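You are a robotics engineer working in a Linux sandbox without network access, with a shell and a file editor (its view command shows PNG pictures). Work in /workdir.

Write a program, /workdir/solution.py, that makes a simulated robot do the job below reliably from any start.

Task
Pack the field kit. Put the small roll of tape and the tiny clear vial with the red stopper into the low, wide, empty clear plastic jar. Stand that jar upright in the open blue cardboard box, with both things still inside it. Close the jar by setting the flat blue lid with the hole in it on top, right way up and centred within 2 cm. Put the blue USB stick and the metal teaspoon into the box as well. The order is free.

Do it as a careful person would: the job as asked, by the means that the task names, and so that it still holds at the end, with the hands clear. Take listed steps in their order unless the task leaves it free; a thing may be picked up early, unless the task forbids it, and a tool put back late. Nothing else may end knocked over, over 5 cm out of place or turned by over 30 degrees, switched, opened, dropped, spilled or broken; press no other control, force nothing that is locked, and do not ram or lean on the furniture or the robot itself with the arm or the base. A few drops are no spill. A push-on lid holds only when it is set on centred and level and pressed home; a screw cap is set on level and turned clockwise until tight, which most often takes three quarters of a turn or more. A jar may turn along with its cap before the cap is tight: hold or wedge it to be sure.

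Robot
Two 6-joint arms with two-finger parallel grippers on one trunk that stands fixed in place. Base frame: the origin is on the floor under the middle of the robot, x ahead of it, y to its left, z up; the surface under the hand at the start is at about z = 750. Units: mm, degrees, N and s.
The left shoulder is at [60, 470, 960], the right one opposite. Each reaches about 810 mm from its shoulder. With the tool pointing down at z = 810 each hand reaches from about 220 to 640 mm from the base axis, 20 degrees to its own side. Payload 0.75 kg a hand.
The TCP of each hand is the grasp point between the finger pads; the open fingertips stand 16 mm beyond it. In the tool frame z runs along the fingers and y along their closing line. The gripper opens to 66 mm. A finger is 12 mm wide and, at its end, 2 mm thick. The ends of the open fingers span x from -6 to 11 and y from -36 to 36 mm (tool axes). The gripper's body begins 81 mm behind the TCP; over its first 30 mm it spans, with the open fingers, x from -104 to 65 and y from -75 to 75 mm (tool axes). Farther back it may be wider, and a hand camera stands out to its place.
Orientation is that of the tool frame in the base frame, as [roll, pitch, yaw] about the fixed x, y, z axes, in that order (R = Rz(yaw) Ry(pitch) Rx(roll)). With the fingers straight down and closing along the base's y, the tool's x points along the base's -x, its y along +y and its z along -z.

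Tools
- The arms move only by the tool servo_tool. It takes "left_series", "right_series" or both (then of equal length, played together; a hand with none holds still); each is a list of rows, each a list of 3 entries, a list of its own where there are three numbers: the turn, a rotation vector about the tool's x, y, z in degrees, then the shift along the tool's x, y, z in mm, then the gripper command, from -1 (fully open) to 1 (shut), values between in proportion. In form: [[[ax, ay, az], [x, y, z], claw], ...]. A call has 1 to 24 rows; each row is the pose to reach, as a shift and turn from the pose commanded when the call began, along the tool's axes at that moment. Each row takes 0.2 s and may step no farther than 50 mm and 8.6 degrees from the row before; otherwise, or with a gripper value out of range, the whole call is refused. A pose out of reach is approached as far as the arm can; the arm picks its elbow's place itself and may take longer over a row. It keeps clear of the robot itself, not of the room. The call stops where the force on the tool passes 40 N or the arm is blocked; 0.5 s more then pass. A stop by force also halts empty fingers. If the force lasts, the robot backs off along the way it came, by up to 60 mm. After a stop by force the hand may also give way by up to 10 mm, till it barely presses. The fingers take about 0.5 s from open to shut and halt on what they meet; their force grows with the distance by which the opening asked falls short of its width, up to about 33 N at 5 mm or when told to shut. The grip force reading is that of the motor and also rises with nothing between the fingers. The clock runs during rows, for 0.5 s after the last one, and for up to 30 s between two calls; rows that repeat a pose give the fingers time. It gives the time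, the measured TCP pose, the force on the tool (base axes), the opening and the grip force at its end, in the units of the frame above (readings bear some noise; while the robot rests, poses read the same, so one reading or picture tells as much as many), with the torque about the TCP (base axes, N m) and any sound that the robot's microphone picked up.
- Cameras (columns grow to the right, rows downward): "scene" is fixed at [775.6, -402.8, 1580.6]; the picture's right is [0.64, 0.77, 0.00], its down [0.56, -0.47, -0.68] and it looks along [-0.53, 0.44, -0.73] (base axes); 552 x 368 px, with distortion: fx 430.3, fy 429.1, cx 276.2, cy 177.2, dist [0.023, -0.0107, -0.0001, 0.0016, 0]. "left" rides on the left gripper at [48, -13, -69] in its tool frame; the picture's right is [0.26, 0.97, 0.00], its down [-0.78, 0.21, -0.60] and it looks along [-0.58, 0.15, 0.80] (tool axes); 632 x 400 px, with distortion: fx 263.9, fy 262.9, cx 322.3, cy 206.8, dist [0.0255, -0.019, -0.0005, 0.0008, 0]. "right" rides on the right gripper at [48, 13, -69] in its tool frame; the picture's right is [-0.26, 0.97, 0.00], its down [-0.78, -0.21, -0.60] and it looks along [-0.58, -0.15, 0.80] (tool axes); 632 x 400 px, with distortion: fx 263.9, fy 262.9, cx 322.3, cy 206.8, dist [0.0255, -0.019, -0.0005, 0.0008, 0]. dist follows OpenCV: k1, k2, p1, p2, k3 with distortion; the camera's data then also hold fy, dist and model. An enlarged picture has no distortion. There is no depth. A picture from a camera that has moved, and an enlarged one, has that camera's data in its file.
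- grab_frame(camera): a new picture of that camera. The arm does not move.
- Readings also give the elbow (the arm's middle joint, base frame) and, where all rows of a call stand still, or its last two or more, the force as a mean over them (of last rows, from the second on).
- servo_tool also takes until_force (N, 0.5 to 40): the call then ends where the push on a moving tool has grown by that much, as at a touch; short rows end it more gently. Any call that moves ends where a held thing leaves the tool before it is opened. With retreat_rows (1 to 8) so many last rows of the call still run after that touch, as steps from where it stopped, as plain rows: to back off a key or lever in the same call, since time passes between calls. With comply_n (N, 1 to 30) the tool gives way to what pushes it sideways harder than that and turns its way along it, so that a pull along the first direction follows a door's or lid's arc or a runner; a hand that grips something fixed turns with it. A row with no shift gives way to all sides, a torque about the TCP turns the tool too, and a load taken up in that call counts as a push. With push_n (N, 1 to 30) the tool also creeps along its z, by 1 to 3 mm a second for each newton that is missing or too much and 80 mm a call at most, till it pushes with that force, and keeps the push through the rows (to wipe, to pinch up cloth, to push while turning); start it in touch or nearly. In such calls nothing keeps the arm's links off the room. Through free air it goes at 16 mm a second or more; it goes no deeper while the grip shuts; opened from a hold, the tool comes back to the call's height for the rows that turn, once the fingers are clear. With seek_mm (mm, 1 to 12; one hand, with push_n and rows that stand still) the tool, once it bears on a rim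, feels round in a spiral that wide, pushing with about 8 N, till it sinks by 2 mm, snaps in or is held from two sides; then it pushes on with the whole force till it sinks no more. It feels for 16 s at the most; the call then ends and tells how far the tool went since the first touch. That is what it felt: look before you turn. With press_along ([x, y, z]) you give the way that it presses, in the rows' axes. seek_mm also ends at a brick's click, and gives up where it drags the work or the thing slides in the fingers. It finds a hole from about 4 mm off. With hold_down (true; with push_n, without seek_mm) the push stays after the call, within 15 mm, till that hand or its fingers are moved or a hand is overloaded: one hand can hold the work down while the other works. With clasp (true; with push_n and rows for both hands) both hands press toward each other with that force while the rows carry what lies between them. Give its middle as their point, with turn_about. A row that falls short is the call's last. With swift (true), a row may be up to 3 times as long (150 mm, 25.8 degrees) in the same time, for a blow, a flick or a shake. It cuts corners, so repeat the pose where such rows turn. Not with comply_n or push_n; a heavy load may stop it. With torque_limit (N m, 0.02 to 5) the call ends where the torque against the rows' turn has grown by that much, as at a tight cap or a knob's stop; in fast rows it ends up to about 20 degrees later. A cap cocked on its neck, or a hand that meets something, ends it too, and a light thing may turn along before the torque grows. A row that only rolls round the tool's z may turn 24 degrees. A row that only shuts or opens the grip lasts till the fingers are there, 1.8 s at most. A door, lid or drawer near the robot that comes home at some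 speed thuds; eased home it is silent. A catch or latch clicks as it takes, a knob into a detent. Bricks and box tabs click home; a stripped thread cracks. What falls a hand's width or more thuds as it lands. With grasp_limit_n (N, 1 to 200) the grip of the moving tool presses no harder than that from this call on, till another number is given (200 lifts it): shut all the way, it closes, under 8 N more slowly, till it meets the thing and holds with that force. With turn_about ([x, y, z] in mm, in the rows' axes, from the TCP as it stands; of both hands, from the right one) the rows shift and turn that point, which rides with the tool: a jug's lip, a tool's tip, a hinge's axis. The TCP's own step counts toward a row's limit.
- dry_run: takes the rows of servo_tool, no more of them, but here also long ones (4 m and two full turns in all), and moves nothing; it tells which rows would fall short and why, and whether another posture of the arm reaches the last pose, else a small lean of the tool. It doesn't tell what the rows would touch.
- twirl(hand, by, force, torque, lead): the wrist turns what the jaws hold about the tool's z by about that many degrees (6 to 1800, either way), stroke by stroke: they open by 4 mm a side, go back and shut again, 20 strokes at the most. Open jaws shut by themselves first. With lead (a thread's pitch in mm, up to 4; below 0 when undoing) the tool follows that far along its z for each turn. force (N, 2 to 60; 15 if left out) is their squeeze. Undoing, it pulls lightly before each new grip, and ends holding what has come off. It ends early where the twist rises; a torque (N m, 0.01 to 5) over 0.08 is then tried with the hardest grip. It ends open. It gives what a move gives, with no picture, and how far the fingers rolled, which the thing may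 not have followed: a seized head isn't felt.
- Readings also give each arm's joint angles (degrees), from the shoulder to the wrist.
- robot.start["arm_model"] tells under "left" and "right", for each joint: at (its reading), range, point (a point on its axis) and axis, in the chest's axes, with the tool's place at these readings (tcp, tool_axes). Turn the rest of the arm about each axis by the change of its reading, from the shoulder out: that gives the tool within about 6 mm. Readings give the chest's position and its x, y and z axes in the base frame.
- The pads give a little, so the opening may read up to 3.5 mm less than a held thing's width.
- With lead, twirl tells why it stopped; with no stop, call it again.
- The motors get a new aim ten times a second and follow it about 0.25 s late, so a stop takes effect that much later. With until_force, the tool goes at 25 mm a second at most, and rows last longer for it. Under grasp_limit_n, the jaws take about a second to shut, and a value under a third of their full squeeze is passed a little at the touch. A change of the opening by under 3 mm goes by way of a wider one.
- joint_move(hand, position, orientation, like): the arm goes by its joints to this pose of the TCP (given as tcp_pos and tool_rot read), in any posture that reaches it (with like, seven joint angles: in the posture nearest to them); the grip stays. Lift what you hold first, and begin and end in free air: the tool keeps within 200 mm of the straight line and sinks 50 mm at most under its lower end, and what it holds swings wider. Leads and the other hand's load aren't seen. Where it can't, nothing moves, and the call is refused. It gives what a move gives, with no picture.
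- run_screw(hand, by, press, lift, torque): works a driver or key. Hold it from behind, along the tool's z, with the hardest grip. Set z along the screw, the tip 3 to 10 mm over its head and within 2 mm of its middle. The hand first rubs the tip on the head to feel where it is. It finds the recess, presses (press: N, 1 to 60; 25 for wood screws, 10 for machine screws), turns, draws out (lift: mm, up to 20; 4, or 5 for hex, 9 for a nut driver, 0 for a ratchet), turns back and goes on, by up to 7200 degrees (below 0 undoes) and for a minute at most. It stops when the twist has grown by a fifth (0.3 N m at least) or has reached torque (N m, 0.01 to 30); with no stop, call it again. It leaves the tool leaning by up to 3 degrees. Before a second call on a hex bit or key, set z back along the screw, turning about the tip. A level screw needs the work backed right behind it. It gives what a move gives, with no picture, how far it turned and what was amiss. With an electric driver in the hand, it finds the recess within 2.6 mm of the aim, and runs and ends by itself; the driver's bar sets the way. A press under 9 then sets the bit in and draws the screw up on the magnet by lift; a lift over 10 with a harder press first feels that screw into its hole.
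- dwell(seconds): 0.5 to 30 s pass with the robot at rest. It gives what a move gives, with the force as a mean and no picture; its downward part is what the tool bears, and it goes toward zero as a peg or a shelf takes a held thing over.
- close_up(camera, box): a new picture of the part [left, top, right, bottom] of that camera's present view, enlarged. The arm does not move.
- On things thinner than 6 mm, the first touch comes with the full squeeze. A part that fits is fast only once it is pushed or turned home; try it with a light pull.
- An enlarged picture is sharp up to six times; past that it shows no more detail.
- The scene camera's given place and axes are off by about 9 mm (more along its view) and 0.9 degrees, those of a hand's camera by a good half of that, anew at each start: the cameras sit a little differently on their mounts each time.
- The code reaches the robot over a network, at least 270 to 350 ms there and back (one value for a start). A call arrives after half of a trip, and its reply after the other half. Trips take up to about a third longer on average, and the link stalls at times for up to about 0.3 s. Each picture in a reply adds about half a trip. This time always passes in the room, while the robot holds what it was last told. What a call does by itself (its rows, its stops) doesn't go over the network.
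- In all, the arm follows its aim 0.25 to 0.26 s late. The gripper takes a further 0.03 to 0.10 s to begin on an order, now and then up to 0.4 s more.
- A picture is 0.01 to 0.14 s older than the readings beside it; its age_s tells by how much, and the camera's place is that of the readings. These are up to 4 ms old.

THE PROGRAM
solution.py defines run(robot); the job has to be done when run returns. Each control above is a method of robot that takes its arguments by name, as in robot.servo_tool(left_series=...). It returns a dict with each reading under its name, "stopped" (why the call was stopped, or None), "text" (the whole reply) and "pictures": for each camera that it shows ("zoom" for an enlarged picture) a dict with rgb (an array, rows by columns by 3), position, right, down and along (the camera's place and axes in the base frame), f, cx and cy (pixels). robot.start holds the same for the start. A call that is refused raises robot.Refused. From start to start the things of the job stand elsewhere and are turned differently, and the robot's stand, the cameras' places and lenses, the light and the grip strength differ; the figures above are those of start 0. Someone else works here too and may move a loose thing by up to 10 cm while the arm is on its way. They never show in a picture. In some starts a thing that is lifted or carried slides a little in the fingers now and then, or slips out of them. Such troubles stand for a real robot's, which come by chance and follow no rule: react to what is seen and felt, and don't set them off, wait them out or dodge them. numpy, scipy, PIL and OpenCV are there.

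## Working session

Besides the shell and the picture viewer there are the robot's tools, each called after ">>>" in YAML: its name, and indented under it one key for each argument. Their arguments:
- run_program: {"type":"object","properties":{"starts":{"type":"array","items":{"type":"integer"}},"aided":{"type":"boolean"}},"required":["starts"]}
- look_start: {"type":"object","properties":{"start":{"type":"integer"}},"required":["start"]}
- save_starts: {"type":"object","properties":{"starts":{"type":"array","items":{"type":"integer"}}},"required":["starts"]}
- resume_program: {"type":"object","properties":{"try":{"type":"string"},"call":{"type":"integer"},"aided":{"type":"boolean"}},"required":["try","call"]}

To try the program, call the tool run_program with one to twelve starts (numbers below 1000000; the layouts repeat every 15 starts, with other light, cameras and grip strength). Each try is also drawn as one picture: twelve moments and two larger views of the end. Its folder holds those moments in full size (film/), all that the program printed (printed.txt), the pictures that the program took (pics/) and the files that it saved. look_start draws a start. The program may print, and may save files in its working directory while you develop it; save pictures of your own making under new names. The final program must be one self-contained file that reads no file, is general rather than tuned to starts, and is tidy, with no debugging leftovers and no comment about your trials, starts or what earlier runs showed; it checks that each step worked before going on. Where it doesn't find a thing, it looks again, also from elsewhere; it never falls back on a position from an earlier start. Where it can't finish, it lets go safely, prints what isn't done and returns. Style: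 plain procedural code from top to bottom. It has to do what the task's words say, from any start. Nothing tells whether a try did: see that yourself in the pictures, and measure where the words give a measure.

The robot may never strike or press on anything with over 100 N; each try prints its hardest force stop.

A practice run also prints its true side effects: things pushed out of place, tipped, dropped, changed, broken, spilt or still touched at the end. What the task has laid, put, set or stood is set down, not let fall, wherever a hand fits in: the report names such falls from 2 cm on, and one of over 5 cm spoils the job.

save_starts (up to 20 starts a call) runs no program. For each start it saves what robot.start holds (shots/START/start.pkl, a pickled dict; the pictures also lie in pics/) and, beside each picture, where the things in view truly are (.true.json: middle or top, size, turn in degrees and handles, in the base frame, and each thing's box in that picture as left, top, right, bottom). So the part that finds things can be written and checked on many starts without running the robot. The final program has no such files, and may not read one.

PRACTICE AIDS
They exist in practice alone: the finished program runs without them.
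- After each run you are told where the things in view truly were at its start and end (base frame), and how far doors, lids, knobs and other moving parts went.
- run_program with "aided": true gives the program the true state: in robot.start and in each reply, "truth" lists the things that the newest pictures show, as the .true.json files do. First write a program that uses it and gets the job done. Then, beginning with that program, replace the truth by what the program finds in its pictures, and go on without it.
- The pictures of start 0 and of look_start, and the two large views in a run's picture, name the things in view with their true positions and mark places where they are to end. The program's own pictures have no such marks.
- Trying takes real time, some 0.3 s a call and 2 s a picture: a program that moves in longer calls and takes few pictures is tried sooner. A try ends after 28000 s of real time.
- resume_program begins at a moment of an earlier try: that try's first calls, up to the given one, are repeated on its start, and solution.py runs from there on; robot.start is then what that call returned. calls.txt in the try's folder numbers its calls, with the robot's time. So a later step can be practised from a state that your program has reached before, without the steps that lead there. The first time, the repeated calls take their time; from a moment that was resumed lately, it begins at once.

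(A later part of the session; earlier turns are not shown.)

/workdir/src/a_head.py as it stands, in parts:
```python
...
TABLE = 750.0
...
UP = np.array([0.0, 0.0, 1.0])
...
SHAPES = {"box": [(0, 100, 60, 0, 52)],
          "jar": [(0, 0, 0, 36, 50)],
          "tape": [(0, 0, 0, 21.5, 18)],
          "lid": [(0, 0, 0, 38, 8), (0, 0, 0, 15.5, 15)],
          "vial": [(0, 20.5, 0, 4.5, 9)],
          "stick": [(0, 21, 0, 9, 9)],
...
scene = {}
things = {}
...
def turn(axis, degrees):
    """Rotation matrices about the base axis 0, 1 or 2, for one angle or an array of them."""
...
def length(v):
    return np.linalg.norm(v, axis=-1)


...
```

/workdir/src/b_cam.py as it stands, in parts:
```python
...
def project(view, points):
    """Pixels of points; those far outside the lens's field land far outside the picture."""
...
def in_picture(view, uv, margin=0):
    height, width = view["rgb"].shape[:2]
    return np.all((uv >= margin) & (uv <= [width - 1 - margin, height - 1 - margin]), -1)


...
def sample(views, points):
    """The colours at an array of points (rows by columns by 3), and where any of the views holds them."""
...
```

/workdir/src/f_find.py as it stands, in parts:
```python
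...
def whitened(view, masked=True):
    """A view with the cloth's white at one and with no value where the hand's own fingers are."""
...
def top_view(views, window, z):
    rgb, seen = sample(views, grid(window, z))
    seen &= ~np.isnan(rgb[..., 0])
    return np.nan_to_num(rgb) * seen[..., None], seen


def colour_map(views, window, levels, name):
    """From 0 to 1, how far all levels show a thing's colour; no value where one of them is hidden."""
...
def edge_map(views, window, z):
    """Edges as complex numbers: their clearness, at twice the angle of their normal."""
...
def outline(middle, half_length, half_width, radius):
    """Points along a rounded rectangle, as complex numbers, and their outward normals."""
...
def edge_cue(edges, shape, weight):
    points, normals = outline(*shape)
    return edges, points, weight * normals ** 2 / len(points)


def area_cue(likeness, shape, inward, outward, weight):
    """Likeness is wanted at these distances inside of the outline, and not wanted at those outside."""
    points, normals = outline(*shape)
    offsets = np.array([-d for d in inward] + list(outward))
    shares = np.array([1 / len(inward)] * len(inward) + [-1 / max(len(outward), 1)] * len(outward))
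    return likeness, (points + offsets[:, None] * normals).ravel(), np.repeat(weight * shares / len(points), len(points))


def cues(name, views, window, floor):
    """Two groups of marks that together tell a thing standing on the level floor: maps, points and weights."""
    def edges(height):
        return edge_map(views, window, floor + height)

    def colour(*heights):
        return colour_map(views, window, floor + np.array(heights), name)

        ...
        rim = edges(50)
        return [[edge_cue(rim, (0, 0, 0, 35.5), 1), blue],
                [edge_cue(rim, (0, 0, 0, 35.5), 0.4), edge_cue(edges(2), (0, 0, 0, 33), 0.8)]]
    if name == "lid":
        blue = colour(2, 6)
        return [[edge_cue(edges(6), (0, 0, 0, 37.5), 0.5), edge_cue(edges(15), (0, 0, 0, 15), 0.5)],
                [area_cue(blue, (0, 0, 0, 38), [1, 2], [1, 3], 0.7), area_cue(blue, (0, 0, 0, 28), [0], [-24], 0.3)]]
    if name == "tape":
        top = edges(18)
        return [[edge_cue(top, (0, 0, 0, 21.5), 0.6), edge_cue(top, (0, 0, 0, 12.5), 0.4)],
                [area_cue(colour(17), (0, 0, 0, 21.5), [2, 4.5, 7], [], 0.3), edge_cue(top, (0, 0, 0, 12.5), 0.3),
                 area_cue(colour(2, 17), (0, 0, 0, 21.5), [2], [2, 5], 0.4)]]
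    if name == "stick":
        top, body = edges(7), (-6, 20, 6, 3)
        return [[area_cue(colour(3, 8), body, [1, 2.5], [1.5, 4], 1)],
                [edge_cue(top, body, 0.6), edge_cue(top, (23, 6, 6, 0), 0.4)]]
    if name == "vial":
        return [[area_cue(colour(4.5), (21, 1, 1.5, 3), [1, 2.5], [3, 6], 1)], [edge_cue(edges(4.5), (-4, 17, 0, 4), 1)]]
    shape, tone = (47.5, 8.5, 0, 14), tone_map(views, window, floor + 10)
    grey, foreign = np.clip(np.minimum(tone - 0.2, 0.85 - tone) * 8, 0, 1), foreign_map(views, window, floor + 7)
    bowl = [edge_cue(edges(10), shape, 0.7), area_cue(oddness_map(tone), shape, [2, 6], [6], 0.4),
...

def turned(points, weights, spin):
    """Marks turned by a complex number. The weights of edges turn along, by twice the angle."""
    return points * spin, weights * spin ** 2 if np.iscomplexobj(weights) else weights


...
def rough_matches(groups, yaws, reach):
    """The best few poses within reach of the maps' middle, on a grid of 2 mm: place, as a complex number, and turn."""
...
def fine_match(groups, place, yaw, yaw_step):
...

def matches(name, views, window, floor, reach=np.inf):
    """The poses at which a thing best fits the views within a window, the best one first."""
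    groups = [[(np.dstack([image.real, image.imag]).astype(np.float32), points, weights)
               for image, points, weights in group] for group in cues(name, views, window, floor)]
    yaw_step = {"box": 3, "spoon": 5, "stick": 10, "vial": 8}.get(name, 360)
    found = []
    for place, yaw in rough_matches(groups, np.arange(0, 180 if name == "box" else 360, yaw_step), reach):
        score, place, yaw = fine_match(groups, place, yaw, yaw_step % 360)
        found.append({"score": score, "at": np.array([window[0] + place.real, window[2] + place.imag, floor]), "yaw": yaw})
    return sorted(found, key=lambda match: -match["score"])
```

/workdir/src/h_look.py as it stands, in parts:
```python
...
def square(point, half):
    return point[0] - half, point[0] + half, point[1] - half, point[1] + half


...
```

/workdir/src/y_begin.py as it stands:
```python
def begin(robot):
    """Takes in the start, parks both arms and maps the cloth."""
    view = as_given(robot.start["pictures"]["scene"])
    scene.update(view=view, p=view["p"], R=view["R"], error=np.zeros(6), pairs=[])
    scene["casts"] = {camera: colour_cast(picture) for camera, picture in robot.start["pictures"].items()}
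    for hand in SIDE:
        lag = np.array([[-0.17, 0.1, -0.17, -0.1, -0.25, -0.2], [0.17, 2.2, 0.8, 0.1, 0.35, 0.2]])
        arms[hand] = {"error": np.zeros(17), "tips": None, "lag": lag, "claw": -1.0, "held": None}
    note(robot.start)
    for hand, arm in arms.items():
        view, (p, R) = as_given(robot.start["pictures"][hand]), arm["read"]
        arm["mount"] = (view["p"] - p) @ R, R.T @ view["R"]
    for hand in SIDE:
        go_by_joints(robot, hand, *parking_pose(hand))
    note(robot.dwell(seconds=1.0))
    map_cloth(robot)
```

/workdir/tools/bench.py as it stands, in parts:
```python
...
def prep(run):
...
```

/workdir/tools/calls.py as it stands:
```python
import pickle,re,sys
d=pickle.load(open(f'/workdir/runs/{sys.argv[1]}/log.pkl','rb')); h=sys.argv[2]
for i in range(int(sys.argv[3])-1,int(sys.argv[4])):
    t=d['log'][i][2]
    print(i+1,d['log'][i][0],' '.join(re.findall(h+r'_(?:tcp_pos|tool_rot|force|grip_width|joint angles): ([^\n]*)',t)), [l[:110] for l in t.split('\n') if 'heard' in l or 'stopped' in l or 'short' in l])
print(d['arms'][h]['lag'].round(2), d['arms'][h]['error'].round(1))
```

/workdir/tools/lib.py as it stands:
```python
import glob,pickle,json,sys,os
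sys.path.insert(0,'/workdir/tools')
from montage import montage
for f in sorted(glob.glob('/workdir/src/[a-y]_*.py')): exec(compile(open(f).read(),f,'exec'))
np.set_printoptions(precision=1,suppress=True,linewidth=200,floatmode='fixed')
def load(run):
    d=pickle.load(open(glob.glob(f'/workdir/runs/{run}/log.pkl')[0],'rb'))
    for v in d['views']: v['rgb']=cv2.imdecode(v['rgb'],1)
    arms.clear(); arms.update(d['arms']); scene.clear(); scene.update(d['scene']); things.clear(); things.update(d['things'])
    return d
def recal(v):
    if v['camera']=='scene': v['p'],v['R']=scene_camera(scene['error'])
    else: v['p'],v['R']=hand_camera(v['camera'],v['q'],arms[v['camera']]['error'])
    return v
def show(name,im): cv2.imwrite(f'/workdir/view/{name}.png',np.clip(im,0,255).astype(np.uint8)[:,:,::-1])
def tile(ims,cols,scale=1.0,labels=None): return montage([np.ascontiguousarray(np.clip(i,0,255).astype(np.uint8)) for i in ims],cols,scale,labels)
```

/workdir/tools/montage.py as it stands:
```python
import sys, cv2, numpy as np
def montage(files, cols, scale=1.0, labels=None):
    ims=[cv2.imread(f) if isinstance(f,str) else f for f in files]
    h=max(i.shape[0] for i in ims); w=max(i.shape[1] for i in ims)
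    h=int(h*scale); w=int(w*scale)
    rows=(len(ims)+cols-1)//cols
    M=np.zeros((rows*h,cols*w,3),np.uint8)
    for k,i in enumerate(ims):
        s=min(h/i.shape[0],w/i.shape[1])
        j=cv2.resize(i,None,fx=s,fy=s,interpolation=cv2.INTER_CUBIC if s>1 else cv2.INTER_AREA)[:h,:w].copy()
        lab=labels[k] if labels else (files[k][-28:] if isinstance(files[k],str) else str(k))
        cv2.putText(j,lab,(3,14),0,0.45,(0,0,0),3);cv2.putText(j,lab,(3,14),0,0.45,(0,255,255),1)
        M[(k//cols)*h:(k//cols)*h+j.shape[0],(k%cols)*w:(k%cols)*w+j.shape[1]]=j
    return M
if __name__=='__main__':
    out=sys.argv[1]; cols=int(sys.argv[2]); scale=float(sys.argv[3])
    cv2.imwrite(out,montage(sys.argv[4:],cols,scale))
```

View /workdir/view/b.png

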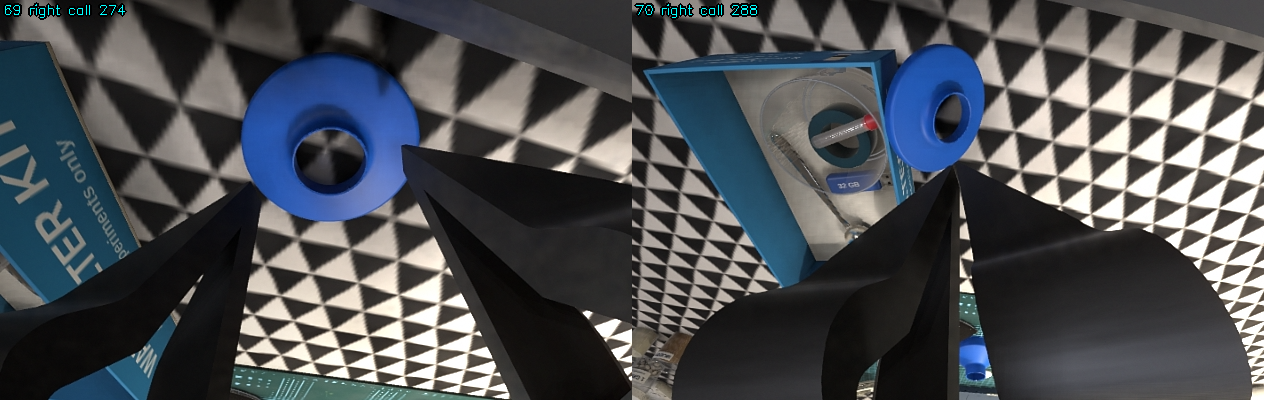

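View /workdir/view/a.png

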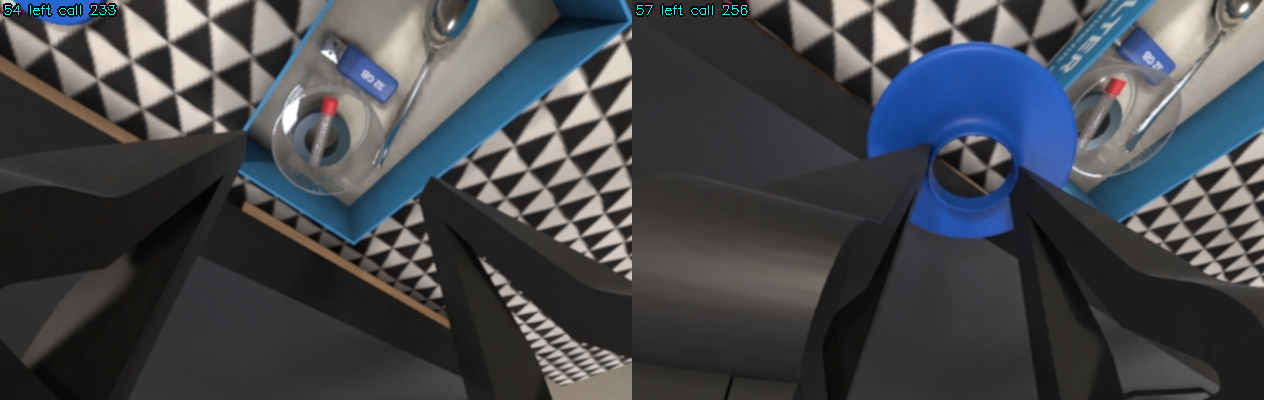

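```bash
cd /workdir/tools; nproc; free -g | head -2; cat > mkset.py <<'E'
"""collects (view, name, pose) from the traces of unaided runs: every sighting with its view number"""
from lib import *
import re
out=[]
for run in sorted(glob.glob('../runs/*_start*')):
    r=run.split('/')[-1]
    if not os.path.exists(run+'/trace.txt') or r[:3] in ('009','010'): continue
    lines=open(run+'/trace.txt').read().split('\n')
    n=sum(' v' in l and 'sighted ' in l for l in lines)
    print(r,n,end='; ')
E
python3 mkset.py; echo; grep -h "sighted tape" ../runs/0{07,08,11}_*/trace.txt | awk '{print $4}' | tr '\n' ' '; echo; grep -h "sighted jar" ../runs/0{07,08,11}_*/trace.txt | awk '{print $4}' | tr '\n' ' '; for n in spoon stick vial lid box; do echo; echo $n; grep -h "sighted $n" ../runs/011_*/trace.txt | awk '{print $4}' | tr '\n' ' '; done
```

```text
2
               total        used        free      shared  buff/cache   available
Mem:               3           0           3           0           0           3
008_start32 40; 008_start33 37; 008_start34 38; 008_start35 38; 008_start36 35; 008_start37 39; 011_start38 40; 011_start39 30; 011_start40 35; 011_start41 37; 011_start42 39; 011_start43 35; 011_start44 39; 011_start47 35; 011_start51 35; 
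0.72 0.66 None 0.97 0.89 0.74 None 0.96 0.87 0.81 None 0.85 0.70 0.65 None 0.86 0.74 0.75 None 0.83 0.58 None None 0.63 0.64 None 1.05 0.94 0.82 None 0.78 0.70 None None None None None 0.88 0.78 None 0.77 0.60 0.72 None 0.97 0.78 0.70 None 0.84 0.86 0.80 None 0.92 0.87 0.78 None 0.96 0.81 0.85 None 0.75 0.83 0.82 None 0.65 
0.84 0.86 0.59 0.73 0.59 0.78 0.81 0.78 0.82 0.68 None 0.82 0.52 0.79 0.76 0.60 0.62 0.85 0.77 None 0.96 0.65 0.94 0.76 0.68 0.64 0.65 0.72 None 0.71 None 0.56 0.71 0.68 0.55 0.59 0.74 0.72 0.51 0.85 0.49 0.76 0.72 0.76 0.75 0.80 None 0.83 0.63 0.79 0.78 0.84 0.62 0.82 0.82 0.53 0.94 None 0.67 0.70 0.65 0.70 0.67 0.80 0.87 0.60 0.76 0.60 0.83 0.73 0.90 None 0.73 0.49 0.77 0.65 0.64 0.57 0.90 0.82 None 0.80 0.55 0.68 0.75 0.79 0.69 0.65 0.70 None 0.73 None 0.67 0.69 0.58 0.68 0.68 0.76 0.90 0.61 0.77 0.54 0.71 0.70 0.70 0.69 0.75 0.78 0.54 0.79 0.52 0.71 0.68 0.70 None 0.84 0.76 0.57 0.94 0.67 0.94 0.71 0.70 0.70 0.74 0.82 0.63 0.77 0.62 0.57 0.69 0.61 0.74 
spoon
0.76 0.73 None 1.03 0.73 0.71 None 0.96 0.82 0.76 None 1.04 0.65 0.71 0.71 0.62 None 0.93 0.70 None None 0.73 0.49 None 0.90 0.72 0.63 None 1.08 0.81 0.70 None 0.94 0.63 0.64 None 1.06 0.69 0.55 None 1.01 
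stick
0.82 0.83 0.83 None 0.87 0.80 0.80 0.67 0.69 0.79 0.90 None None 0.77 0.76 0.57 0.75 0.83 0.81 0.70 0.92 0.77 0.76 0.65 0.76 0.81 0.86 None 0.85 0.84 0.83 0.63 0.74 0.85 0.84 0.70 0.90 0.83 0.86 None 0.91 
vial
1.02 1.03 0.90 0.96 1.00 1.03 0.93 0.67 1.01 1.02 0.94 1.03 1.01 1.04 1.02 1.00 1.01 1.04 0.93 0.98 1.01 1.03 0.98 1.01 1.01 1.02 0.91 0.99 1.01 1.03 0.86 0.99 1.00 1.02 0.85 0.94 
lid
0.98 None None 0.99 0.99 0.82 0.87 0.97 0.99 0.97 0.98 0.72 0.88 0.98 0.97 0.71 0.79 0.98 0.98 0.78 0.96 0.95 0.97 0.96 None None 0.97 0.98 0.99 0.99 0.81 0.86 0.96 0.99 0.71 0.82 
box
0.78 0.70 0.87 0.85 0.86 0.84 0.75 0.82 0.81 0.86 0.85 0.67 0.74 0.80 0.86 0.83 0.72 0.70 0.87 0.84 0.87 0.85 0.64 0.68 0.74 0.78 0.76 0.75 0.66 0.60 0.85 0.86 0.87 0.84 0.86 0.85 0.85 0.82 0.87 0.81 0.81 0.67 0.75 0.88 0.86 0.82 0.81 0.85 0.85 0.85 0.78 0.82 0.76 grep: ../runs/007_*/trace.txt: No such file or directory
grep: ../runs/007_*/trace.txt: No such file or directory
```

```bash
cd /workdir/tools; cat > data.py <<'E'
from bench import *
def vis(v,p,far=300):
    uv=project(v,p); return in_picture(v,uv,25) and not np.isnan(v['rgb'][int(uv[1]),int(uv[0]),0]) and length(p-v['p'])<far
def cases(name,pat='0[01][1789]_*',far=300,maxn=100):
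    """hand views in which a thing stands, by the program's own later belief"""
    for run in sorted(glob.glob('../runs/'+pat)):
        r=run.split('/')[-1]
        if r[:3] in('009','010','001') or not os.path.exists(run+'/log.pkl'): continue
        d=prep(r); V=d['views']
        for i,v in enumerate(V[:maxn]):
            if v['camera']=='scene' or v['width']<20: continue
            later=next((w['things'] for w in V[i:] if name in w['things']),None) if not v['things'] else v['things']
            if not later or name not in later: continue
            at=later[name]['at']; w=whitened(v)
            if vis(w,at+UP*SHAPES[name][0][4],far):
                things.clear(); things.update(later)
                yield r,v,w,at,later[name]['yaw']
E
cat > t30.py <<'E'
from data import *
ims=[];lab=[];S=[]
for r,v,w,at,yaw in cases('tape',far=260):
    if at[2]>754: continue
    S.append((r,v['n']))
    ms=matches('tape',[w],square(at,70),at[2],10)
    if not ms: continue
    a=ms[0]['at']
    rgb,seen=top_view([w],square(a,32),at[2]+18)
    ims.append(rgb*230); lab.append('%s.%d'%(r[-2:],v['n']))
    pts=a+np.c_[17*np.cos(np.arange(36)*.1745),17*np.sin(np.arange(36)*.1745),np.full(36,18)]
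    c=sample([w],pts[None])[0]; hsv=cv2.cvtColor(np.nanmedian(c,1)[None].astype(np.float32),cv2.COLOR_RGB2HSV)[0,0]
    print(lab[-1],'%.2f h%.0f s%.2f v%.2f'%(ms[0]['score'],*hsv),end=' | ')
show('a',tile(ims[:72],12,1.6,lab[:72]))
E
python3 t30.py
```

```text
30.7 0.88 h206 s0.39 v0.43 | 30.8 0.64 h212 s0.27 v0.53 | 30.9 0.88 h199 s0.66 v0.34 | 30.43 0.67 h203 s0.22 v0.45 | 30.44 0.58 h205 s0.15 v0.50 | 31.8 0.90 h201 s0.44 v0.38 | 31.9 0.88 h200 s0.52 v0.36 | 31.10 0.85 h198 s0.61 v0.35 | 31.14 0.86 h199 s0.61 v0.33 | 31.15 0.96 h203 s0.39 v0.41 | 31.57 0.77 h202 s0.32 v0.38 | 31.58 0.74 h199 s0.48 v0.21 | 32.7 0.89 h203 s0.39 v0.43 | 32.8 0.86 h195 s0.64 v0.34 | 32.52 0.70 h191 s0.21 v0.44 | 32.53 0.66 h198 s0.42 v0.35 | 33.8 0.85 h199 s0.46 v0.39 | 33.9 0.81 h208 s0.28 v0.56 | 33.10 0.80 h197 s0.67 v0.31 | 33.48 0.85 h199 s0.47 v0.38 | 33.49 0.74 h197 s0.44 v0.32 | 34.6 0.85 h196 s0.40 v0.40 | 34.7 0.84 h200 s0.36 v0.46 | 34.8 0.85 h193 s0.60 v0.33 | 34.52 0.83 h204 s0.34 v0.51 | 34.53 0.82 h205 s0.33 v0.52 | 35.8 0.81 h200 s0.38 v0.42 | 35.9 0.87 h196 s0.53 v0.36 | 35.13 0.79 h200 s0.41 v0.26 | 35.45 0.67 h205 s0.27 v0.55 | 35.46 0.66 h215 s0.21 v0.47 | 36.6 0.74 h209 s0.35 v0.47 | 36.7 0.74 h211 s0.28 v0.50 | 36.46 0.71 h211 s0.30 v0.51 | 36.47 0.74 h206 s0.41 v0.42 | 37.7 0.86 h200 s0.32 v0.41 | 37.8 0.89 h204 s0.40 v0.44 | 37.9 0.86 h197 s0.60 v0.33 | 37.52 0.58 h189 s0.03 v0.60 | 37.53 0.16 h20 s0.10 v0.79 | 37.54 0.13 h22 s0.13 v0.55 | 37.62 0.63 h191 s0.10 v0.53 | 37.63 0.64 h197 s0.37 v0.22 | 38.8 0.59 h199 s0.09 v0.62 | 38.11 0.89 h198 s0.59 v0.40 | 38.12 0.84 h211 s0.32 v0.65 | 38.42 0.93 h198 s0.59 v0.39 | 38.43 0.83 h193 s0.59 v0.32 | 39.6 0.93 h202 s0.43 v0.40 | 39.7 0.85 h209 s0.33 v0.46 | 39.8 0.91 h198 s0.65 v0.33 | 39.43 0.71 h200 s0.21 v0.46 | 39.44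 0.15 h11 s0.06 v0.88 | 39.45 0.13 h12 s0.06 v0.69 | 39.52 0.50 h200 s0.04 v0.69 | 39.59 0.50 h197 s0.04 v0.71 | 39.84 0.51 h196 s0.03 v0.70 | 40.10 0.84 h199 s0.53 v0.38 | 40.11 0.83 h199 s0.52 v0.41 | 40.13 0.67 h219 s0.25 v0.62 | 40.35 0.80 h198 s0.38 v0.38 | 40.36 0.90 h197 s0.49 v0.33 | 40.37 0.78 h197 s0.38 v0.38 | 40.46 0.83 h201 s0.33 v0.43 | 40.47 0.85 h202 s0.35 v0.42 | 40.56 0.88 h200 s0.54 v0.38 | 40.57 0.78 h200 s0.49 v0.34 | 41.53 0.60 h139 s0.03 v0.60 | 41.54 0.72 h197 s0.62 v0.20 | 42.8 0.82 h203 s0.38 v0.45 | 42.9 0.75 h209 s0.24 v0.66 | 42.56 0.78 h207 s0.27 v0.62 | 42.57 0.71 h205 s0.29 v0.55 | 43.9 0.75 h195 s0.50 v0.37 | 43.10 0.85 h195 s0.47 v0.44 | 43.12 0.79 h208 s0.25 v0.42 | 43.35 0.66 h197 s0.36 v0.26 | 43.44 0.87 h196 s0.48 v0.36 | 43.45 0.80 h196 s0.48 v0.36 | 44.7 0.77 h201 s0.43 v0.40 | 44.8 0.65 h210 s0.18 v0.65 | 44.9 0.89 h198 s0.59 v0.33 | 44.43 0.87 h199 s0.45 v0.37 | 44.44 0.79 h201 s0.41 v0.23 | 47.8 0.91 h203 s0.38 v0.45 | 47.9 0.86 h196 s0.59 v0.35 | 47.43 0.81 h213 s0.27 v0.61 | 47.44 0.85 h198 s0.51 v0.33 | 51.7 0.87 h207 s0.35 v0.46 | 51.8 0.70 h210 s0.26 v0.53 | 51.43 0.84 h202 s0.37 v0.39 | 51.44 0.83 h199 s0.54 v0.33 | 
```

View /workdir/view/a.png

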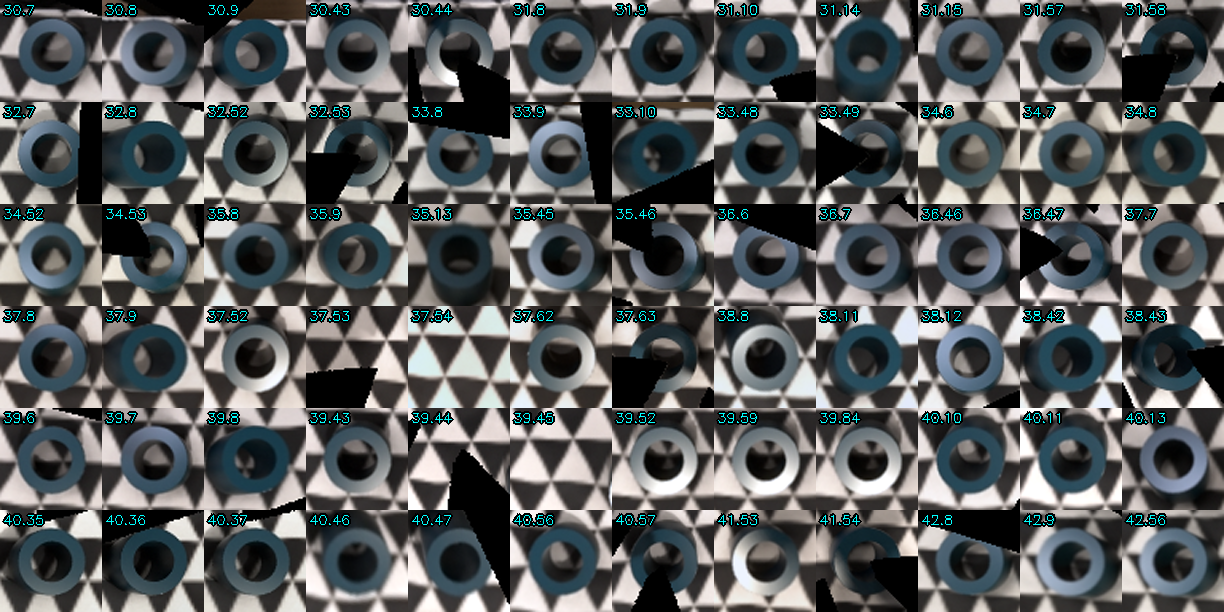

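```bash
cd /workdir/tools; cat > t31.py <<'E'
from data import *
import lib
old=lib.cues
def variant(k):
    def c(name,views,window,floor):
        top=edge_map(views,window,floor+18); col=lambda *h: colour_map(views,window,floor+np.array(h),name)
        O,I=(0,0,0,21.5),(0,0,0,12.5)
        if k==0: return old(name,views,window,floor)
        if k==1: return [[edge_cue(top,O,0.8),area_cue(col(17),O,[2,4.5,7],[],0.3)],[edge_cue(top,I,0.8),area_cue(col(2,17),O,[2],[2,5],0.3)]]
        if k==2:
            blue=colour_map(views,window,[floor+10],'lid')
            return [[edge_cue(top,O,0.9),area_cue(col(17),O,[2,4.5,7],[],0.2)],[edge_cue(top,I,0.9),area_cue(col(2,17),O,[2],[2,5],0.3)]]
    return c
res={k:([],[]) for k in range(3)}
for run in sorted(glob.glob('../runs/0[01][178]_*')):
    r=run.split('/')[-1]; d=prep(r); V=d['views']
    T=next(v['things'] for v in V if 'tape' in v['things']); at0=T['tape']['at']
    jobs=[([whitened(v) for v in V if 'map_cloth' in v['stack']],(150,780,-560,560),at0,'s')]
    for v in V[:70]:
        if v['camera']!='scene' and v['width']>20 and (v['n']%4==0 or v['n'] in(52,53)):
            at=v['things']['tape']['at'] if 'tape' in v['things'] else (at0 if not v['things'] else None)
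            if at is not None: jobs.append(([whitened(v)],square(v['p'],170),at,v['n']))
    for views,win,at,n in jobs:
        for k in res:
            lib.cues=variant(k)
            ms=matches('tape',views,win,at[2] if at[2]<760 else 751)
            g=[m for m in ms if length((m['at']-at)[:2])<10]; b=[m for m in ms if length((m['at']-at)[:2])>25]
            if g and (n=='s' or vis(views[0],at+18*UP,260)): res[k][0].append((round(g[0]['score'],2),r[-2:],n))
            if b: res[k][1].append((round(b[0]['score'],2),r[-2:],n,tuple(b[0]['at'][:2].astype(int).tolist())))
for k in res:
    print(k,'true',len(res[k][0]),' '.join('%.2f@%s.%s'%x for x in sorted(res[k][0])[:10])); print('  false',' '.join('%.2f@%s.%s%s'%x for x in sorted(res[k][1])[::-1][:10]))
E
time python3 t31.py
```

```text
Traceback (most recent call last):
  File "/workdir/tools/t31.py", line 31, in <module>
    print(k,'true',len(res[k][0]),' '.join('%.2f@%s.%s'%x for x in sorted(res[k][0])[:10])); print('  false',' '.join('%.2f@%s.%s%s'%x for x in sorted(res[k][1])[::-1][:10]))
                                                                   ~~~~~~^^^^^^^^^^^
TypeError: '<' not supported between instances of 'int' and 'str'

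real	4m43.166s
user	4m46.704s
sys	0m22.039s
```

```bash
cd /workdir/tools; sed -i "s/r\[-2:\],n)/r[-2:],str(n))/; s/r\[-2:\],n,tuple/r[-2:],str(n),tuple/" t31.py; OMP_NUM_THREADS=1 python3 t31.py
```

```text
0 true 60 0.31@34.68 0.42@33.60 0.46@35.60 0.51@39.52 0.58@30.44 0.58@37.52 0.58@41.64 0.59@38.8 0.60@41.53 0.61@40.68
  false 0.79@39.44(289, 383) 0.55@37.53(356, 309) 0.54@40.s(582, 85) 0.54@37.48(665, 193) 0.54@32.48(665, 234) 0.53@31.52(709, 188) 0.52@34.48(584, 94) 0.52@31.s(701, 191) 0.51@51.s(668, 64) 0.51@34.s(573, 96)
1 true 60 0.34@34.68 0.54@33.60 0.57@35.60 0.66@41.64 0.68@30.44 0.69@40.68 0.70@31.68 0.71@42.68 0.72@39.52 0.75@41.53
  false 0.91@39.44(289, 383) 0.65@40.s(582, 85) 0.63@43.s(279, 99) 0.63@37.53(356, 309) 0.62@35.s(259, 34) 0.61@39.s(372, 100) 0.60@36.s(273, 101) 0.60@34.s(573, 96) 0.60@34.48(584, 93) 0.59@47.s(580, 137)
2 true 60 0.36@34.68 0.59@33.60 0.61@35.60 0.70@41.64 0.73@31.68 0.73@40.68 0.74@30.44 0.75@42.68 0.80@39.52 0.82@41.53
  false 0.96@39.44(289, 383) 0.70@40.s(582, 85) 0.69@43.s(279, 99) 0.68@35.s(259, 34) 0.67@39.s(372, 100) 0.66@37.53(356, 309) 0.65@36.s(273, 101) 0.65@34.48(584, 93) 0.64@47.s(580, 137) 0.64@34.s(573, 96)
```

```bash
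cd /workdir/tools; python3 calls.py 011_start39 left 112 130 | cut -c1-220; grep -h "lower .* False" ../runs/0*/trace.txt; grep -c "!!" ../runs/011*/trace.txt; for r in ../runs/011*; do awk '/pack lid/{f=1} f' $r/trace.txt | grep -B3 -A3 "let_go" | grep -E "lower|sighted lid" | tr '\n' ' ' | cut -c1-250; echo; done
```

```text
112 servo_tool [312.7, -49.4, 811.8] [176.4, -0.1, 98.8] [5.5, -12.1, 0.1] 17.0 [65.2, 56.1, 0.0, 46.7, -3.6, 76.4, -15.2] []
113 servo_tool [312.3, -48.0, 808.4] [176.5, -0.4, 98.8] [5.1, -10.7, -2.6] 17.0 [65.2, 56.1, 0.0, 47.4, -3.6, 76.0, -15.2] []
114 servo_tool [312.9, -48.8, 811.7] [176.3, -0.3, 98.8] [5.6, -10.5, -0.6] 17.0 [65.2, 56.0, 0.0, 46.9, -3.7, 76.4, -15.2] []
115 servo_tool [312.5, -47.9, 808.9] [176.5, -0.2, 98.7] [10.6, -23.9, -1.9] 17.0 [65.2, 55.9, 0.0, 47.8, -3.5, 75.6, -15.3] []
116 servo_tool [311.0, -49.8, 834.6] [176.4, -0.1, 98.7] [-6.0, 11.3, -3.9] 17.0 [65.4, 54.4, 0.0, 45.6, -3.6, 79.2, -15.2] []
117 servo_tool [312.5, -49.4, 835.1] [176.3, -0.1, 98.9] [-3.8, 6.7, -4.6] 17.0 [65.3, 54.4, 0.0, 45.6, -3.6, 79.1, -15.2] []
118 close_up  []
119 grab_frame  []
120 servo_tool [312.6, -50.1, 838.1] [176.4, 0.0, 98.9] [-9.8, 20.9, -1.7] 17.0 [65.3, 54.6, 0.0, 44.6, -3.5, 79.9, -15.2] []
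121 servo_tool [313.0, -51.2, 832.9] [176.4, -0.2, 98.9] [9.8, -21.7, 0.5] 17.0 [65.3, 55.3, 0.0, 44.2, -3.6, 79.8, -15.2] []
122 servo_tool [312.3, -49.5, 829.3] [176.5, -0.5, 98.9] [8.9, -20.2, -1.6] 17.0 [65.3, 55.2, 0.0, 45.0, -3.6, 79.3, -15.2] []
123 servo_tool [312.9, -50.0, 836.5] [176.2, 0.0, 99.0] [-2.1, 4.7, -2.2] 17.0 [65.3, 54.5, 0.0, 45.0, -3.7, 79.5, -15.1] []
124 servo_tool [312.5, -48.3, 816.0] [176.3, -0.2, 98.8] [-7.9, 17.4, -3.2] 17.0 [65.3, 55.4, 0.0, 47.2, -3.7, 76.5, -15.1] []
125 servo_tool [313.8, -50.8, 800.1] [176.3, -0.1, 98.7] [-8.9, 20.8, -0.8] 17.0 [65.3, 57.4, 0.0, 46.5, -3.7, 75.3, -15.1] []
126 servo_tool [314.2, -52.0, 798.3] [176.2, 0.4, 98.7] [8.5, -18.9, 0.5] 17.0 [65.3, 57.4, 0.0, 46.9, -3.7, 74.3, -15.1] []
127 servo_tool [313.5, -50.7, 796.6] [176.3, 0.2, 98.7] [-2.3, 6.3, -2.2] 17.0 [65.3, 57.3, 0.0, 47.3, -3.7, 74.2, -15.1] []
128 servo_tool [312.7, -49.3, 773.9] [176.4, -0.2, 98.6] [6.1, -13.9, -1.9] 17.0 [65.3, 59.2, 0.0, 48.1, -3.7, 72.0, -15.1] []
129 servo_tool [313.3, -50.5, 775.5] [176.4, 0.1, 98.4] [9.1, -20.5, -2.1] 17.0 [65.2, 59.1, 0.0, 47.9, -3.6, 71.9, -15.3] []
130 servo_tool [312.6, -48.9, 774.8] [176.5, -0.1, 98.8] [2.6, -6.1, -1.2] 17.0 [65.2, 58.9, 0.0, 48.4, -3.6, 71.9, -15.0] []
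[[-0.07  0.28  0.36 -0.   -0.45 -0.18]
 [ 0.13  2.63  0.97  0.07  0.22  0.16]] [ 1.6 -0.5 -0.3 -3.   1.9  0.7  0.4 -0.1 -0.7 -0.1  0.6 -0.9 -1.3 -7.7
 -0.6  0.   0.1]
 lower right = False w32.0 miss[-8.1 13.8 55.7]
 lower right = False w32.3 miss[-7.9 15.2 57.3]
 lower right = False w31.9 miss[-4.8 26.8 50.3]
 lower right = False w31.9 miss[-6.9 22.7 65.1]
 lower right = False w31.7 miss[-7.6 22.1 64.7]
 lower right = False w31.4 miss[-7.1 22.5 65.0]
 lower right = False w32.0 miss[-7.5 23.3 65.0]
 lower right = False w32.0 miss[-7.5 22.5 64.8]
 lower right = False w41.6 miss[-15.9  22.2  48.2]
 lower right = False w42.6 miss[-16.2  21.5  48.0]
 lower right = False w42.0 miss[-16.4  20.1  26.7]
 lower right = False w41.8 miss[-15.9  21.5  48.1]
 lower right = False w41.9 miss[-16.0  21.1  47.3]
 lower right = False w41.5 miss[-14.6  22.9  49.9]
 lower right = False w41.8 miss[-15.8  21.7  47.8]
 lower right = False w41.5 miss[-15.8  21.8  48.6]
 lower right = False w41.8 miss[-1.8 -0.4 23.8]
 lower left = False w17.0 miss[-0.7  1.8 42.6]
../runs/011_start38/trace.txt:0
../runs/011_start39/trace.txt:0
../runs/011_start40/trace.txt:1
../runs/011_start41/trace.txt:1
../runs/011_start42/trace.txt:0
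../runs/011_start43/trace.txt:0
../runs/011_start44/trace.txt:0
../runs/011_start47/trace.txt:0
../runs/011_start51/trace.txt:2
 sighted lid = 0.82 [347.7 -78.5 830.5] y0 d[0.2 0.7 0.0] v68  lower right = True w31.3 miss[ 0.6 -0.5  0.7]  sighted lid = 0.87 [349.0 -78.3 797.0] y0 d[-0.2  0.5 -4.7] v69 



 sighted lid = 0.72 [320.6  20.3 821.2] y0 d[-0.5  0.5  0.0] v69  lower left = True w31.2 miss[-1.5  0.0 -0.2]  sighted lid = 0.88 [319.3  18.7 801.0] y0 d[-1.0 -1.3  0.2] v70 

 sighted lid = 0.71 [ 274.8 -110.4  821.6] y0 d[ 1.0 -0.2  0.0] v73  lower left = True w30.9 miss[ 0.0 -1.0  1.0]  sighted lid = 0.79 [ 276.6 -112.7  801.0] y0 d[ 0.5  1.2 -1.0] v74 

 sighted lid = 0.78 [274.5 -36.0 820.2] y0 d[0.2 0.2 0.0] v60  lower left = True w31.0 miss[ 0.2 -0.7 -1.2]  sighted lid = 0.96 [275.8 -37.7 797.0] y0 d[-1.0  0.2 -2.8] v61 

  lower left = True w31.1 miss[-0.3  0.3  0.5]   lower left = True w31.5 miss[-0.1  0.3 -0.4] 

 sighted lid = 0.81 [324.2  34.6 824.2] y0 d[0.0 0.2 0.0] v59  lower left = True w31.1 miss[ 0.4 -0.3  1.0]  sighted lid = 0.86 [324.2  34.2 797.0] y0 d[ 0.5 -0.3 -5.0] v60 

 sighted lid = 0.71 [ 223.1 -125.3  833.4] y0 d[-0.8  0.2  0.0] v59  lower right = True w31.2 miss[0.1 0.9 1.6]  sighted lid = 0.82 [ 224.5 -124.3  797.0] y0 d[-0.2 -1.2 -5.6] v60 
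```

```bash
cd /workdir; cp -r src old/src_011; python3 - <<'E'
import re
def sub(f,a,b,n=1):
    s=open('src/'+f).read(); assert s.count(a)>=1,(f,a); open('src/'+f,'w').write(s.replace(a,b) if n==0 else s.replace(a,b,n))
sub('f_find.py','''        top = edges(18)
        return [[edge_cue(top, (0, 0, 0, 21.5), 0.6), edge_cue(top, (0, 0, 0, 12.5), 0.4)],
                [area_cue(colour(17), (0, 0, 0, 21.5), [2, 4.5, 7], [], 0.3), edge_cue(top, (0, 0, 0, 12.5), 0.3),
                 area_cue(colour(2, 17), (0, 0, 0, 21.5), [2], [2, 5], 0.4)]]
''','''        top, shape = edges(18), (0, 0, 0, 21.5)
        blue = area_cue(colour_map(views, window, [floor + 18], "lid"), shape, [-3], [], -0.4)
        return [[edge_cue(top, shape, 0.8), area_cue(colour(17), shape, [2, 4.5, 7], [], 0.3), blue],
                [edge_cue(top, (0, 0, 0, 12.5), 0.8), area_cue(colour(2, 17), shape, [2], [2, 5], 0.3)]]
''')
E
cd tools; sed -i 's/for k in range(3)}/for k in range(1)}/' t31.py; OMP_NUM_THREADS=1 python3 t31.py
```

```text
0 true 59 0.55@33.60 0.57@35.60 0.66@41.64 0.67@40.68 0.68@30.44 0.70@31.68 0.71@42.68 0.72@39.52 0.75@41.53 0.77@32.53
  false 0.92@39.44(289, 383) 0.63@37.53(356, 309) 0.55@31.s(701, 191) 0.54@31.52(709, 188) 0.53@51.s(669, 65) 0.53@32.48(665, 234) 0.52@44.12(596, 326) 0.52@37.48(665, 192) 0.52@36.53(639, 93) 0.50@33.s(716, 232)
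```

```bash
cd /workdir/tools; cat > t32.py <<'E'
from data import *
d=prep('011_start40'); V=d['views']
p=np.array([242,4,782.])
out=[]
for v in V[70:100]:
    uv=project(v,p)
    if in_picture(v,uv,10): out.append(v); print(v['n'],v['camera'],v['p'],uv,v['stack'][:3])
ims=[]
for v in out[:8]:
    u,w=project(v,p).astype(int); im=np.pad(v['rgb'],((130,130),(130,130),(0,0)))[w:w+260,u:u+260]; ims.append(im)
show('a',tile(ims,4,1.1,[str(v['n']) for v in out[:8]]))
E
python3 t32.py
```

```text
70 right [191.1   0.9 946.4] [319.0 113.3] ['photo', 'look_again', 'check_jar']
74 scene [ 766.1  334.2 1477.0] [338.8 179.5] ['enlarged', 'scene_tiles', 'survey']
79 right [ 223.2 -124.7 1028.0] [397.7 145.0] ['photo', 'views_of', 'search']
80 right [ 275.2 -132.6  946.7] [520.2 133.9] ['photo', 'views_of', 'search']
84 left [216.9 227.4 961.9] [149.2 225.3] ['photo', 'views_of', 'search']
87 left [227.1  66.0 956.0] [280.7 120.7] ['photo', 'views_of', 'search']
90 right [ 226.1 -227.2  947.8] [526.2 238.2] ['photo', 'views_of', 'search']
99 scene [ 766.1  334.2 1477.0] [338.8 179.5] ['enlarged', 'scene_tiles', 'survey']
```

View /workdir/view/a.png

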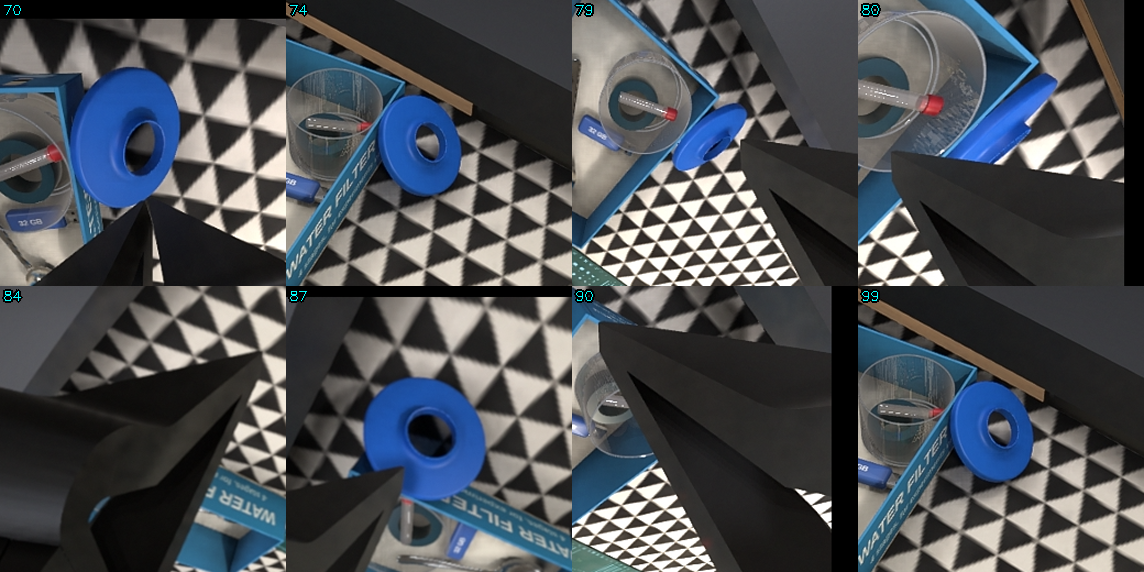

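```bash
cd /workdir; python3 - <<'E'
def sub(f,a,b):
    s=open('src/'+f).read(); assert s.count(a)==1,(f,a,s.count(a)); open('src/'+f,'w').write(s.replace(a,b))
s=open('src/f_find.py').read()
i=s.index('def matches(')
s=s[:i]+'''def matches(name, views, window, floor, reach=np.inf, tilt=0):
    """The poses at which a thing best fits the views within a window, the best one first."""
    level = floor + resting_height(name, tilt)
    marks = askew_cues(name, views, window, level, tilt) if tilt else cues(name, views, window, floor)
    groups = [[(np.dstack([image.real, image.imag]).astype(np.float32), points, weights)
               for image, points, weights in group] for group in marks]
    yaw_step = {"box": 3, "spoon": 5, "stick": 10, "vial": 8}.get(name, 12 if tilt else 360)
    found = []
    for place, yaw in rough_matches(groups, np.arange(0, 180 if name == "box" else 360, yaw_step), reach):
        score, place, yaw = fine_match(groups, place, yaw, yaw_step % 360)
        at = np.array([window[0] + place.real, window[2] + place.imag, level])
        found.append({"score": score, "at": at, "yaw": yaw, "tilt": tilt})
    return sorted(found, key=lambda match: -match["score"])


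'''
s=s.replace('''def turned(points''','''def resting_height(name, tilt):
    """How high above the floor a thing's own origin is when it rests tilted about its y axis."""
    corners = [[middle + way * (half + radius), 0, z] for middle, half, _, radius, height in SHAPES[name]
               for way in (1, -1) for z in (0, height)]
    return -(corners @ turn(1, tilt)[2]).min()


def askew_cues(name, views, window, level, tilt):
    """The two groups of marks for a tilted thing. Each mark is read at its own height, as a mean over the views."""
    def layered(make_map, points, height, weights):
        x, _, z = turn(1, tilt) @ [points.real, points.imag, np.full(len(points), height)]
        layers = 4 * np.round((level + z) / 4)
        return [(np.mean([np.nan_to_num(make_map([view], window, layer)) for view in views], 0),
                 (x + 1j * points.imag)[layers == layer], weights[layers == layer]) for layer in np.unique(layers)]

    def edges(shape, height, weight):
        points, normals = outline(*shape)
        normals = normals.real + 1j * normals.imag * np.cos(np.radians(tilt))
        weights = normals ** 2 / np.sum(np.abs(normals) ** 2)
        return layered(edge_map, points, height, weight * weights)

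    def colour(shape, height, inward, outward, weight):
        _, points, weights = area_cue(None, shape, inward, outward, weight)
        return layered(lambda views, window, z: colour_map(views, window, [z], name), points, height, weights)

    if name == "lid":
        return [edges((0, 0, 0, 37.5), 4, 0.6) + edges((0, 0, 0, 15), 15, 0.4), colour((0, 0, 0, 38), 5, [3, 14], [5], 1)]
    if name == "tape":
        return [edges((0, 0, 0, 21.5), 18, 0.5) + edges((0, 0, 0, 21.5), 0, 0.5), colour((0, 0, 0, 21.5), 9, [3], [8], 1)]
    if name == "jar":
        return [edges((0, 0, 0, 35.5), 50, 1), edges((0, 0, 0, 33), 2, 1)]
    handle = ((-50, 16, 0, 4.5), 3), ((-18, 16, 0, 3.5), 7), ((10, 12, 0, 2.5), 10)
    return [edges((47.5, 8.5, 0, 14), 10, 1), [cue for shape, height in handle for cue in edges(shape, height, 0.33)]]


def turned(points''')
open('src/f_find.py','w').write(s)
E
cd tools; cat > t33.py <<'E'
from data import *
d=prep('011_start40'); V=d['views']
p=np.array([250,-10,782.])
for ns in ((79,87),(70,79,87),(74,79,87),(74,)):
    views=[whitened(V[n]) for n in ns]; t0=time.time()
    for tilt in range(20,100,10):
        ms=matches('lid',views,square(p,150),TABLE,100,tilt)
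        print(tilt,'%.2f %s y%.0f'%(ms[0]['score'],ms[0]['at'],ms[0]['yaw']) if ms else None,end=' | ')
    print('%.0fs'%(time.time()-t0))
E
python3 t33.py; python3 -c "
import json,glob
f=sorted(glob.glob('/workdir/shots/*/pics/*scene.true.json'))[0]
d=json.load(open(f)); print([t for t in (d if isinstance(d,list) else d['things']) if 'lid' in t['name'] or 'spoon' in t['name']])"
```

```text
20 0.53 [246.5  -8.2 763.0] y100 | 30 0.62 [245.5  -5.8 769.0] y101 | 40 0.80 [245.0  -4.5 774.4] y100 | 50 0.59 [244.5  -4.5 779.1] y98 | 60 0.44 [244.2  -5.5 782.9] y92 | 70 0.40 [245.2  -8.2 785.7] y96 | 80 0.39 [243.8 -11.5 787.4] y92 | 90 0.47 [244.0 -15.5 788.0] y93 | 55s
20 0.57 [247.2  -8.0 763.0] y101 | 30 0.67 [246.5  -5.8 769.0] y98 | 40 0.82 [245.0  -4.5 774.4] y99 | 50 0.61 [244.2  -4.5 779.1] y99 | 60 0.42 [247.0  -8.0 782.9] y115 | 70 0.37 [230.5   2.5 785.7] y128 | 80 0.37 [243.5 -21.8 787.4] y88 | 90 0.37 [243.8 -15.8 788.0] y92 | 66s
20 0.51 [245.2  -8.0 763.0] y109 | 30 0.63 [245.0  -6.5 769.0] y103 | 40 0.78 [244.8  -4.5 774.4] y98 | 50 0.60 [245.0  -4.2 779.1] y96 | 60 0.40 [245.8  -6.0 782.9] y91 | 70 0.35 [232.0   4.2 785.7] y127 | 80 0.35 [247.8 -20.5 787.4] y298 | 90 0.35 [252.8 -15.8 788.0] y293 | 69s
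20 0.60 [239.8  -9.8 763.0] y88 | 30 0.75 [241.2  -8.5 769.0] y90 | 40 0.80 [244.2  -5.5 774.4] y93 | 50 0.68 [246.8  -3.8 779.1] y90 | 60 0.57 [247.0  -0.2 782.9] y349 | 70 0.49 [248.8   0.2 785.7] y356 | 80 0.49 [254.2 -20.5 787.4] y288 | 90 0.48 [254.2 -19.2 788.0] y286 | 44s
[{'name': 'jar lid', 'centre': [345.0, 117.0, 757.0], 'size': [76.0, 76.0, 15.0], 'yaw': -82.0, 'tilt': 0, 'foot_top_z': [750.0, 765.0], 'box': [305, 195, 337, 221]}, {'name': 'teaspoon', 'centre': [282.0, -271.0, 757.0], 'size': [140.0, 29.0, 14.0], 'yaw': -101.0, 'tilt': 0, 'foot_top_z': [750.0, 764.0], 'handles': [[285.0, -252.0, 757.0]], 'box': [137, 268, 201, 299]}]
```

```bash
cd /workdir/tools; cat > t34.py <<'E'
from data import *
d=prep('011_start44'); v=d['views'][57]; w=whitened(v)
p,R=v['tools']['left'][0]
hid=np.isnan(w['rgb'][...,0]); hsv=cv2.cvtColor(v['rgb'],cv2.COLOR_RGB2HSV); hid|=(abs(hsv[...,0]*2.-222)<10)&(hsv[...,1]>150)
a=np.arange(36)*.1745
for z in (80,100):
  print('z',z)
  for x in (0,12,24,36):
    row=[]
    for y in (-140,-120,-100,-80,100,115,130,145):
        f=[]
        for r,dz in((37,0),(34,48)):
            uv=project(v,p+np.c_[x+r*np.cos(a),y+r*np.sin(a),np.full(36,z+dz)]@R.T); ok=in_picture(v,uv,3); uv=np.clip(uv,0,[631,399]).astype(int)
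            f.append((ok&~hid[uv[:,1],uv[:,0]]).mean())
        row.append('%d:%.2f/%.2f'%(y,*f))
    print(x,' '.join(row))
E
python3 t34.py
```

```text
z 80
0 -140:0.50/0.67 -120:0.69/0.69 -100:0.72/0.78 -80:0.67/0.69 100:0.69/0.64 115:1.00/0.75 130:1.00/1.00 145:1.00/1.00
12 -140:0.42/0.53 -120:0.58/0.58 -100:0.61/0.61 -80:0.67/0.67 100:0.86/0.69 115:1.00/0.83 130:1.00/1.00 145:0.86/1.00
24 -140:0.39/0.42 -120:0.47/0.47 -100:0.50/0.50 -80:0.56/0.56 100:1.00/0.75 115:1.00/0.97 130:0.89/1.00 145:0.75/1.00
36 -140:0.31/0.31 -120:0.39/0.33 -100:0.42/0.39 -80:0.44/0.44 100:1.00/0.92 115:0.92/1.00 130:0.75/1.00 145:0.64/1.00
z 100
0 -140:0.64/0.67 -120:0.69/0.72 -100:0.72/0.78 -80:0.64/0.69 100:0.72/0.58 115:0.86/0.69 130:1.00/0.81 145:1.00/1.00
12 -140:0.53/0.53 -120:0.58/0.58 -100:0.61/0.61 -80:0.64/0.67 100:0.81/0.67 115:1.00/0.75 130:1.00/0.94 145:1.00/1.00
24 -140:0.44/0.44 -120:0.47/0.47 -100:0.50/0.50 -80:0.56/0.56 100:0.83/0.72 115:1.00/0.83 130:1.00/1.00 145:1.00/1.00
36 -140:0.33/0.31 -120:0.39/0.33 -100:0.42/0.39 -80:0.44/0.44 100:1.00/0.83 115:1.00/1.00 130:0.97/1.00 145:0.81/0.97
```

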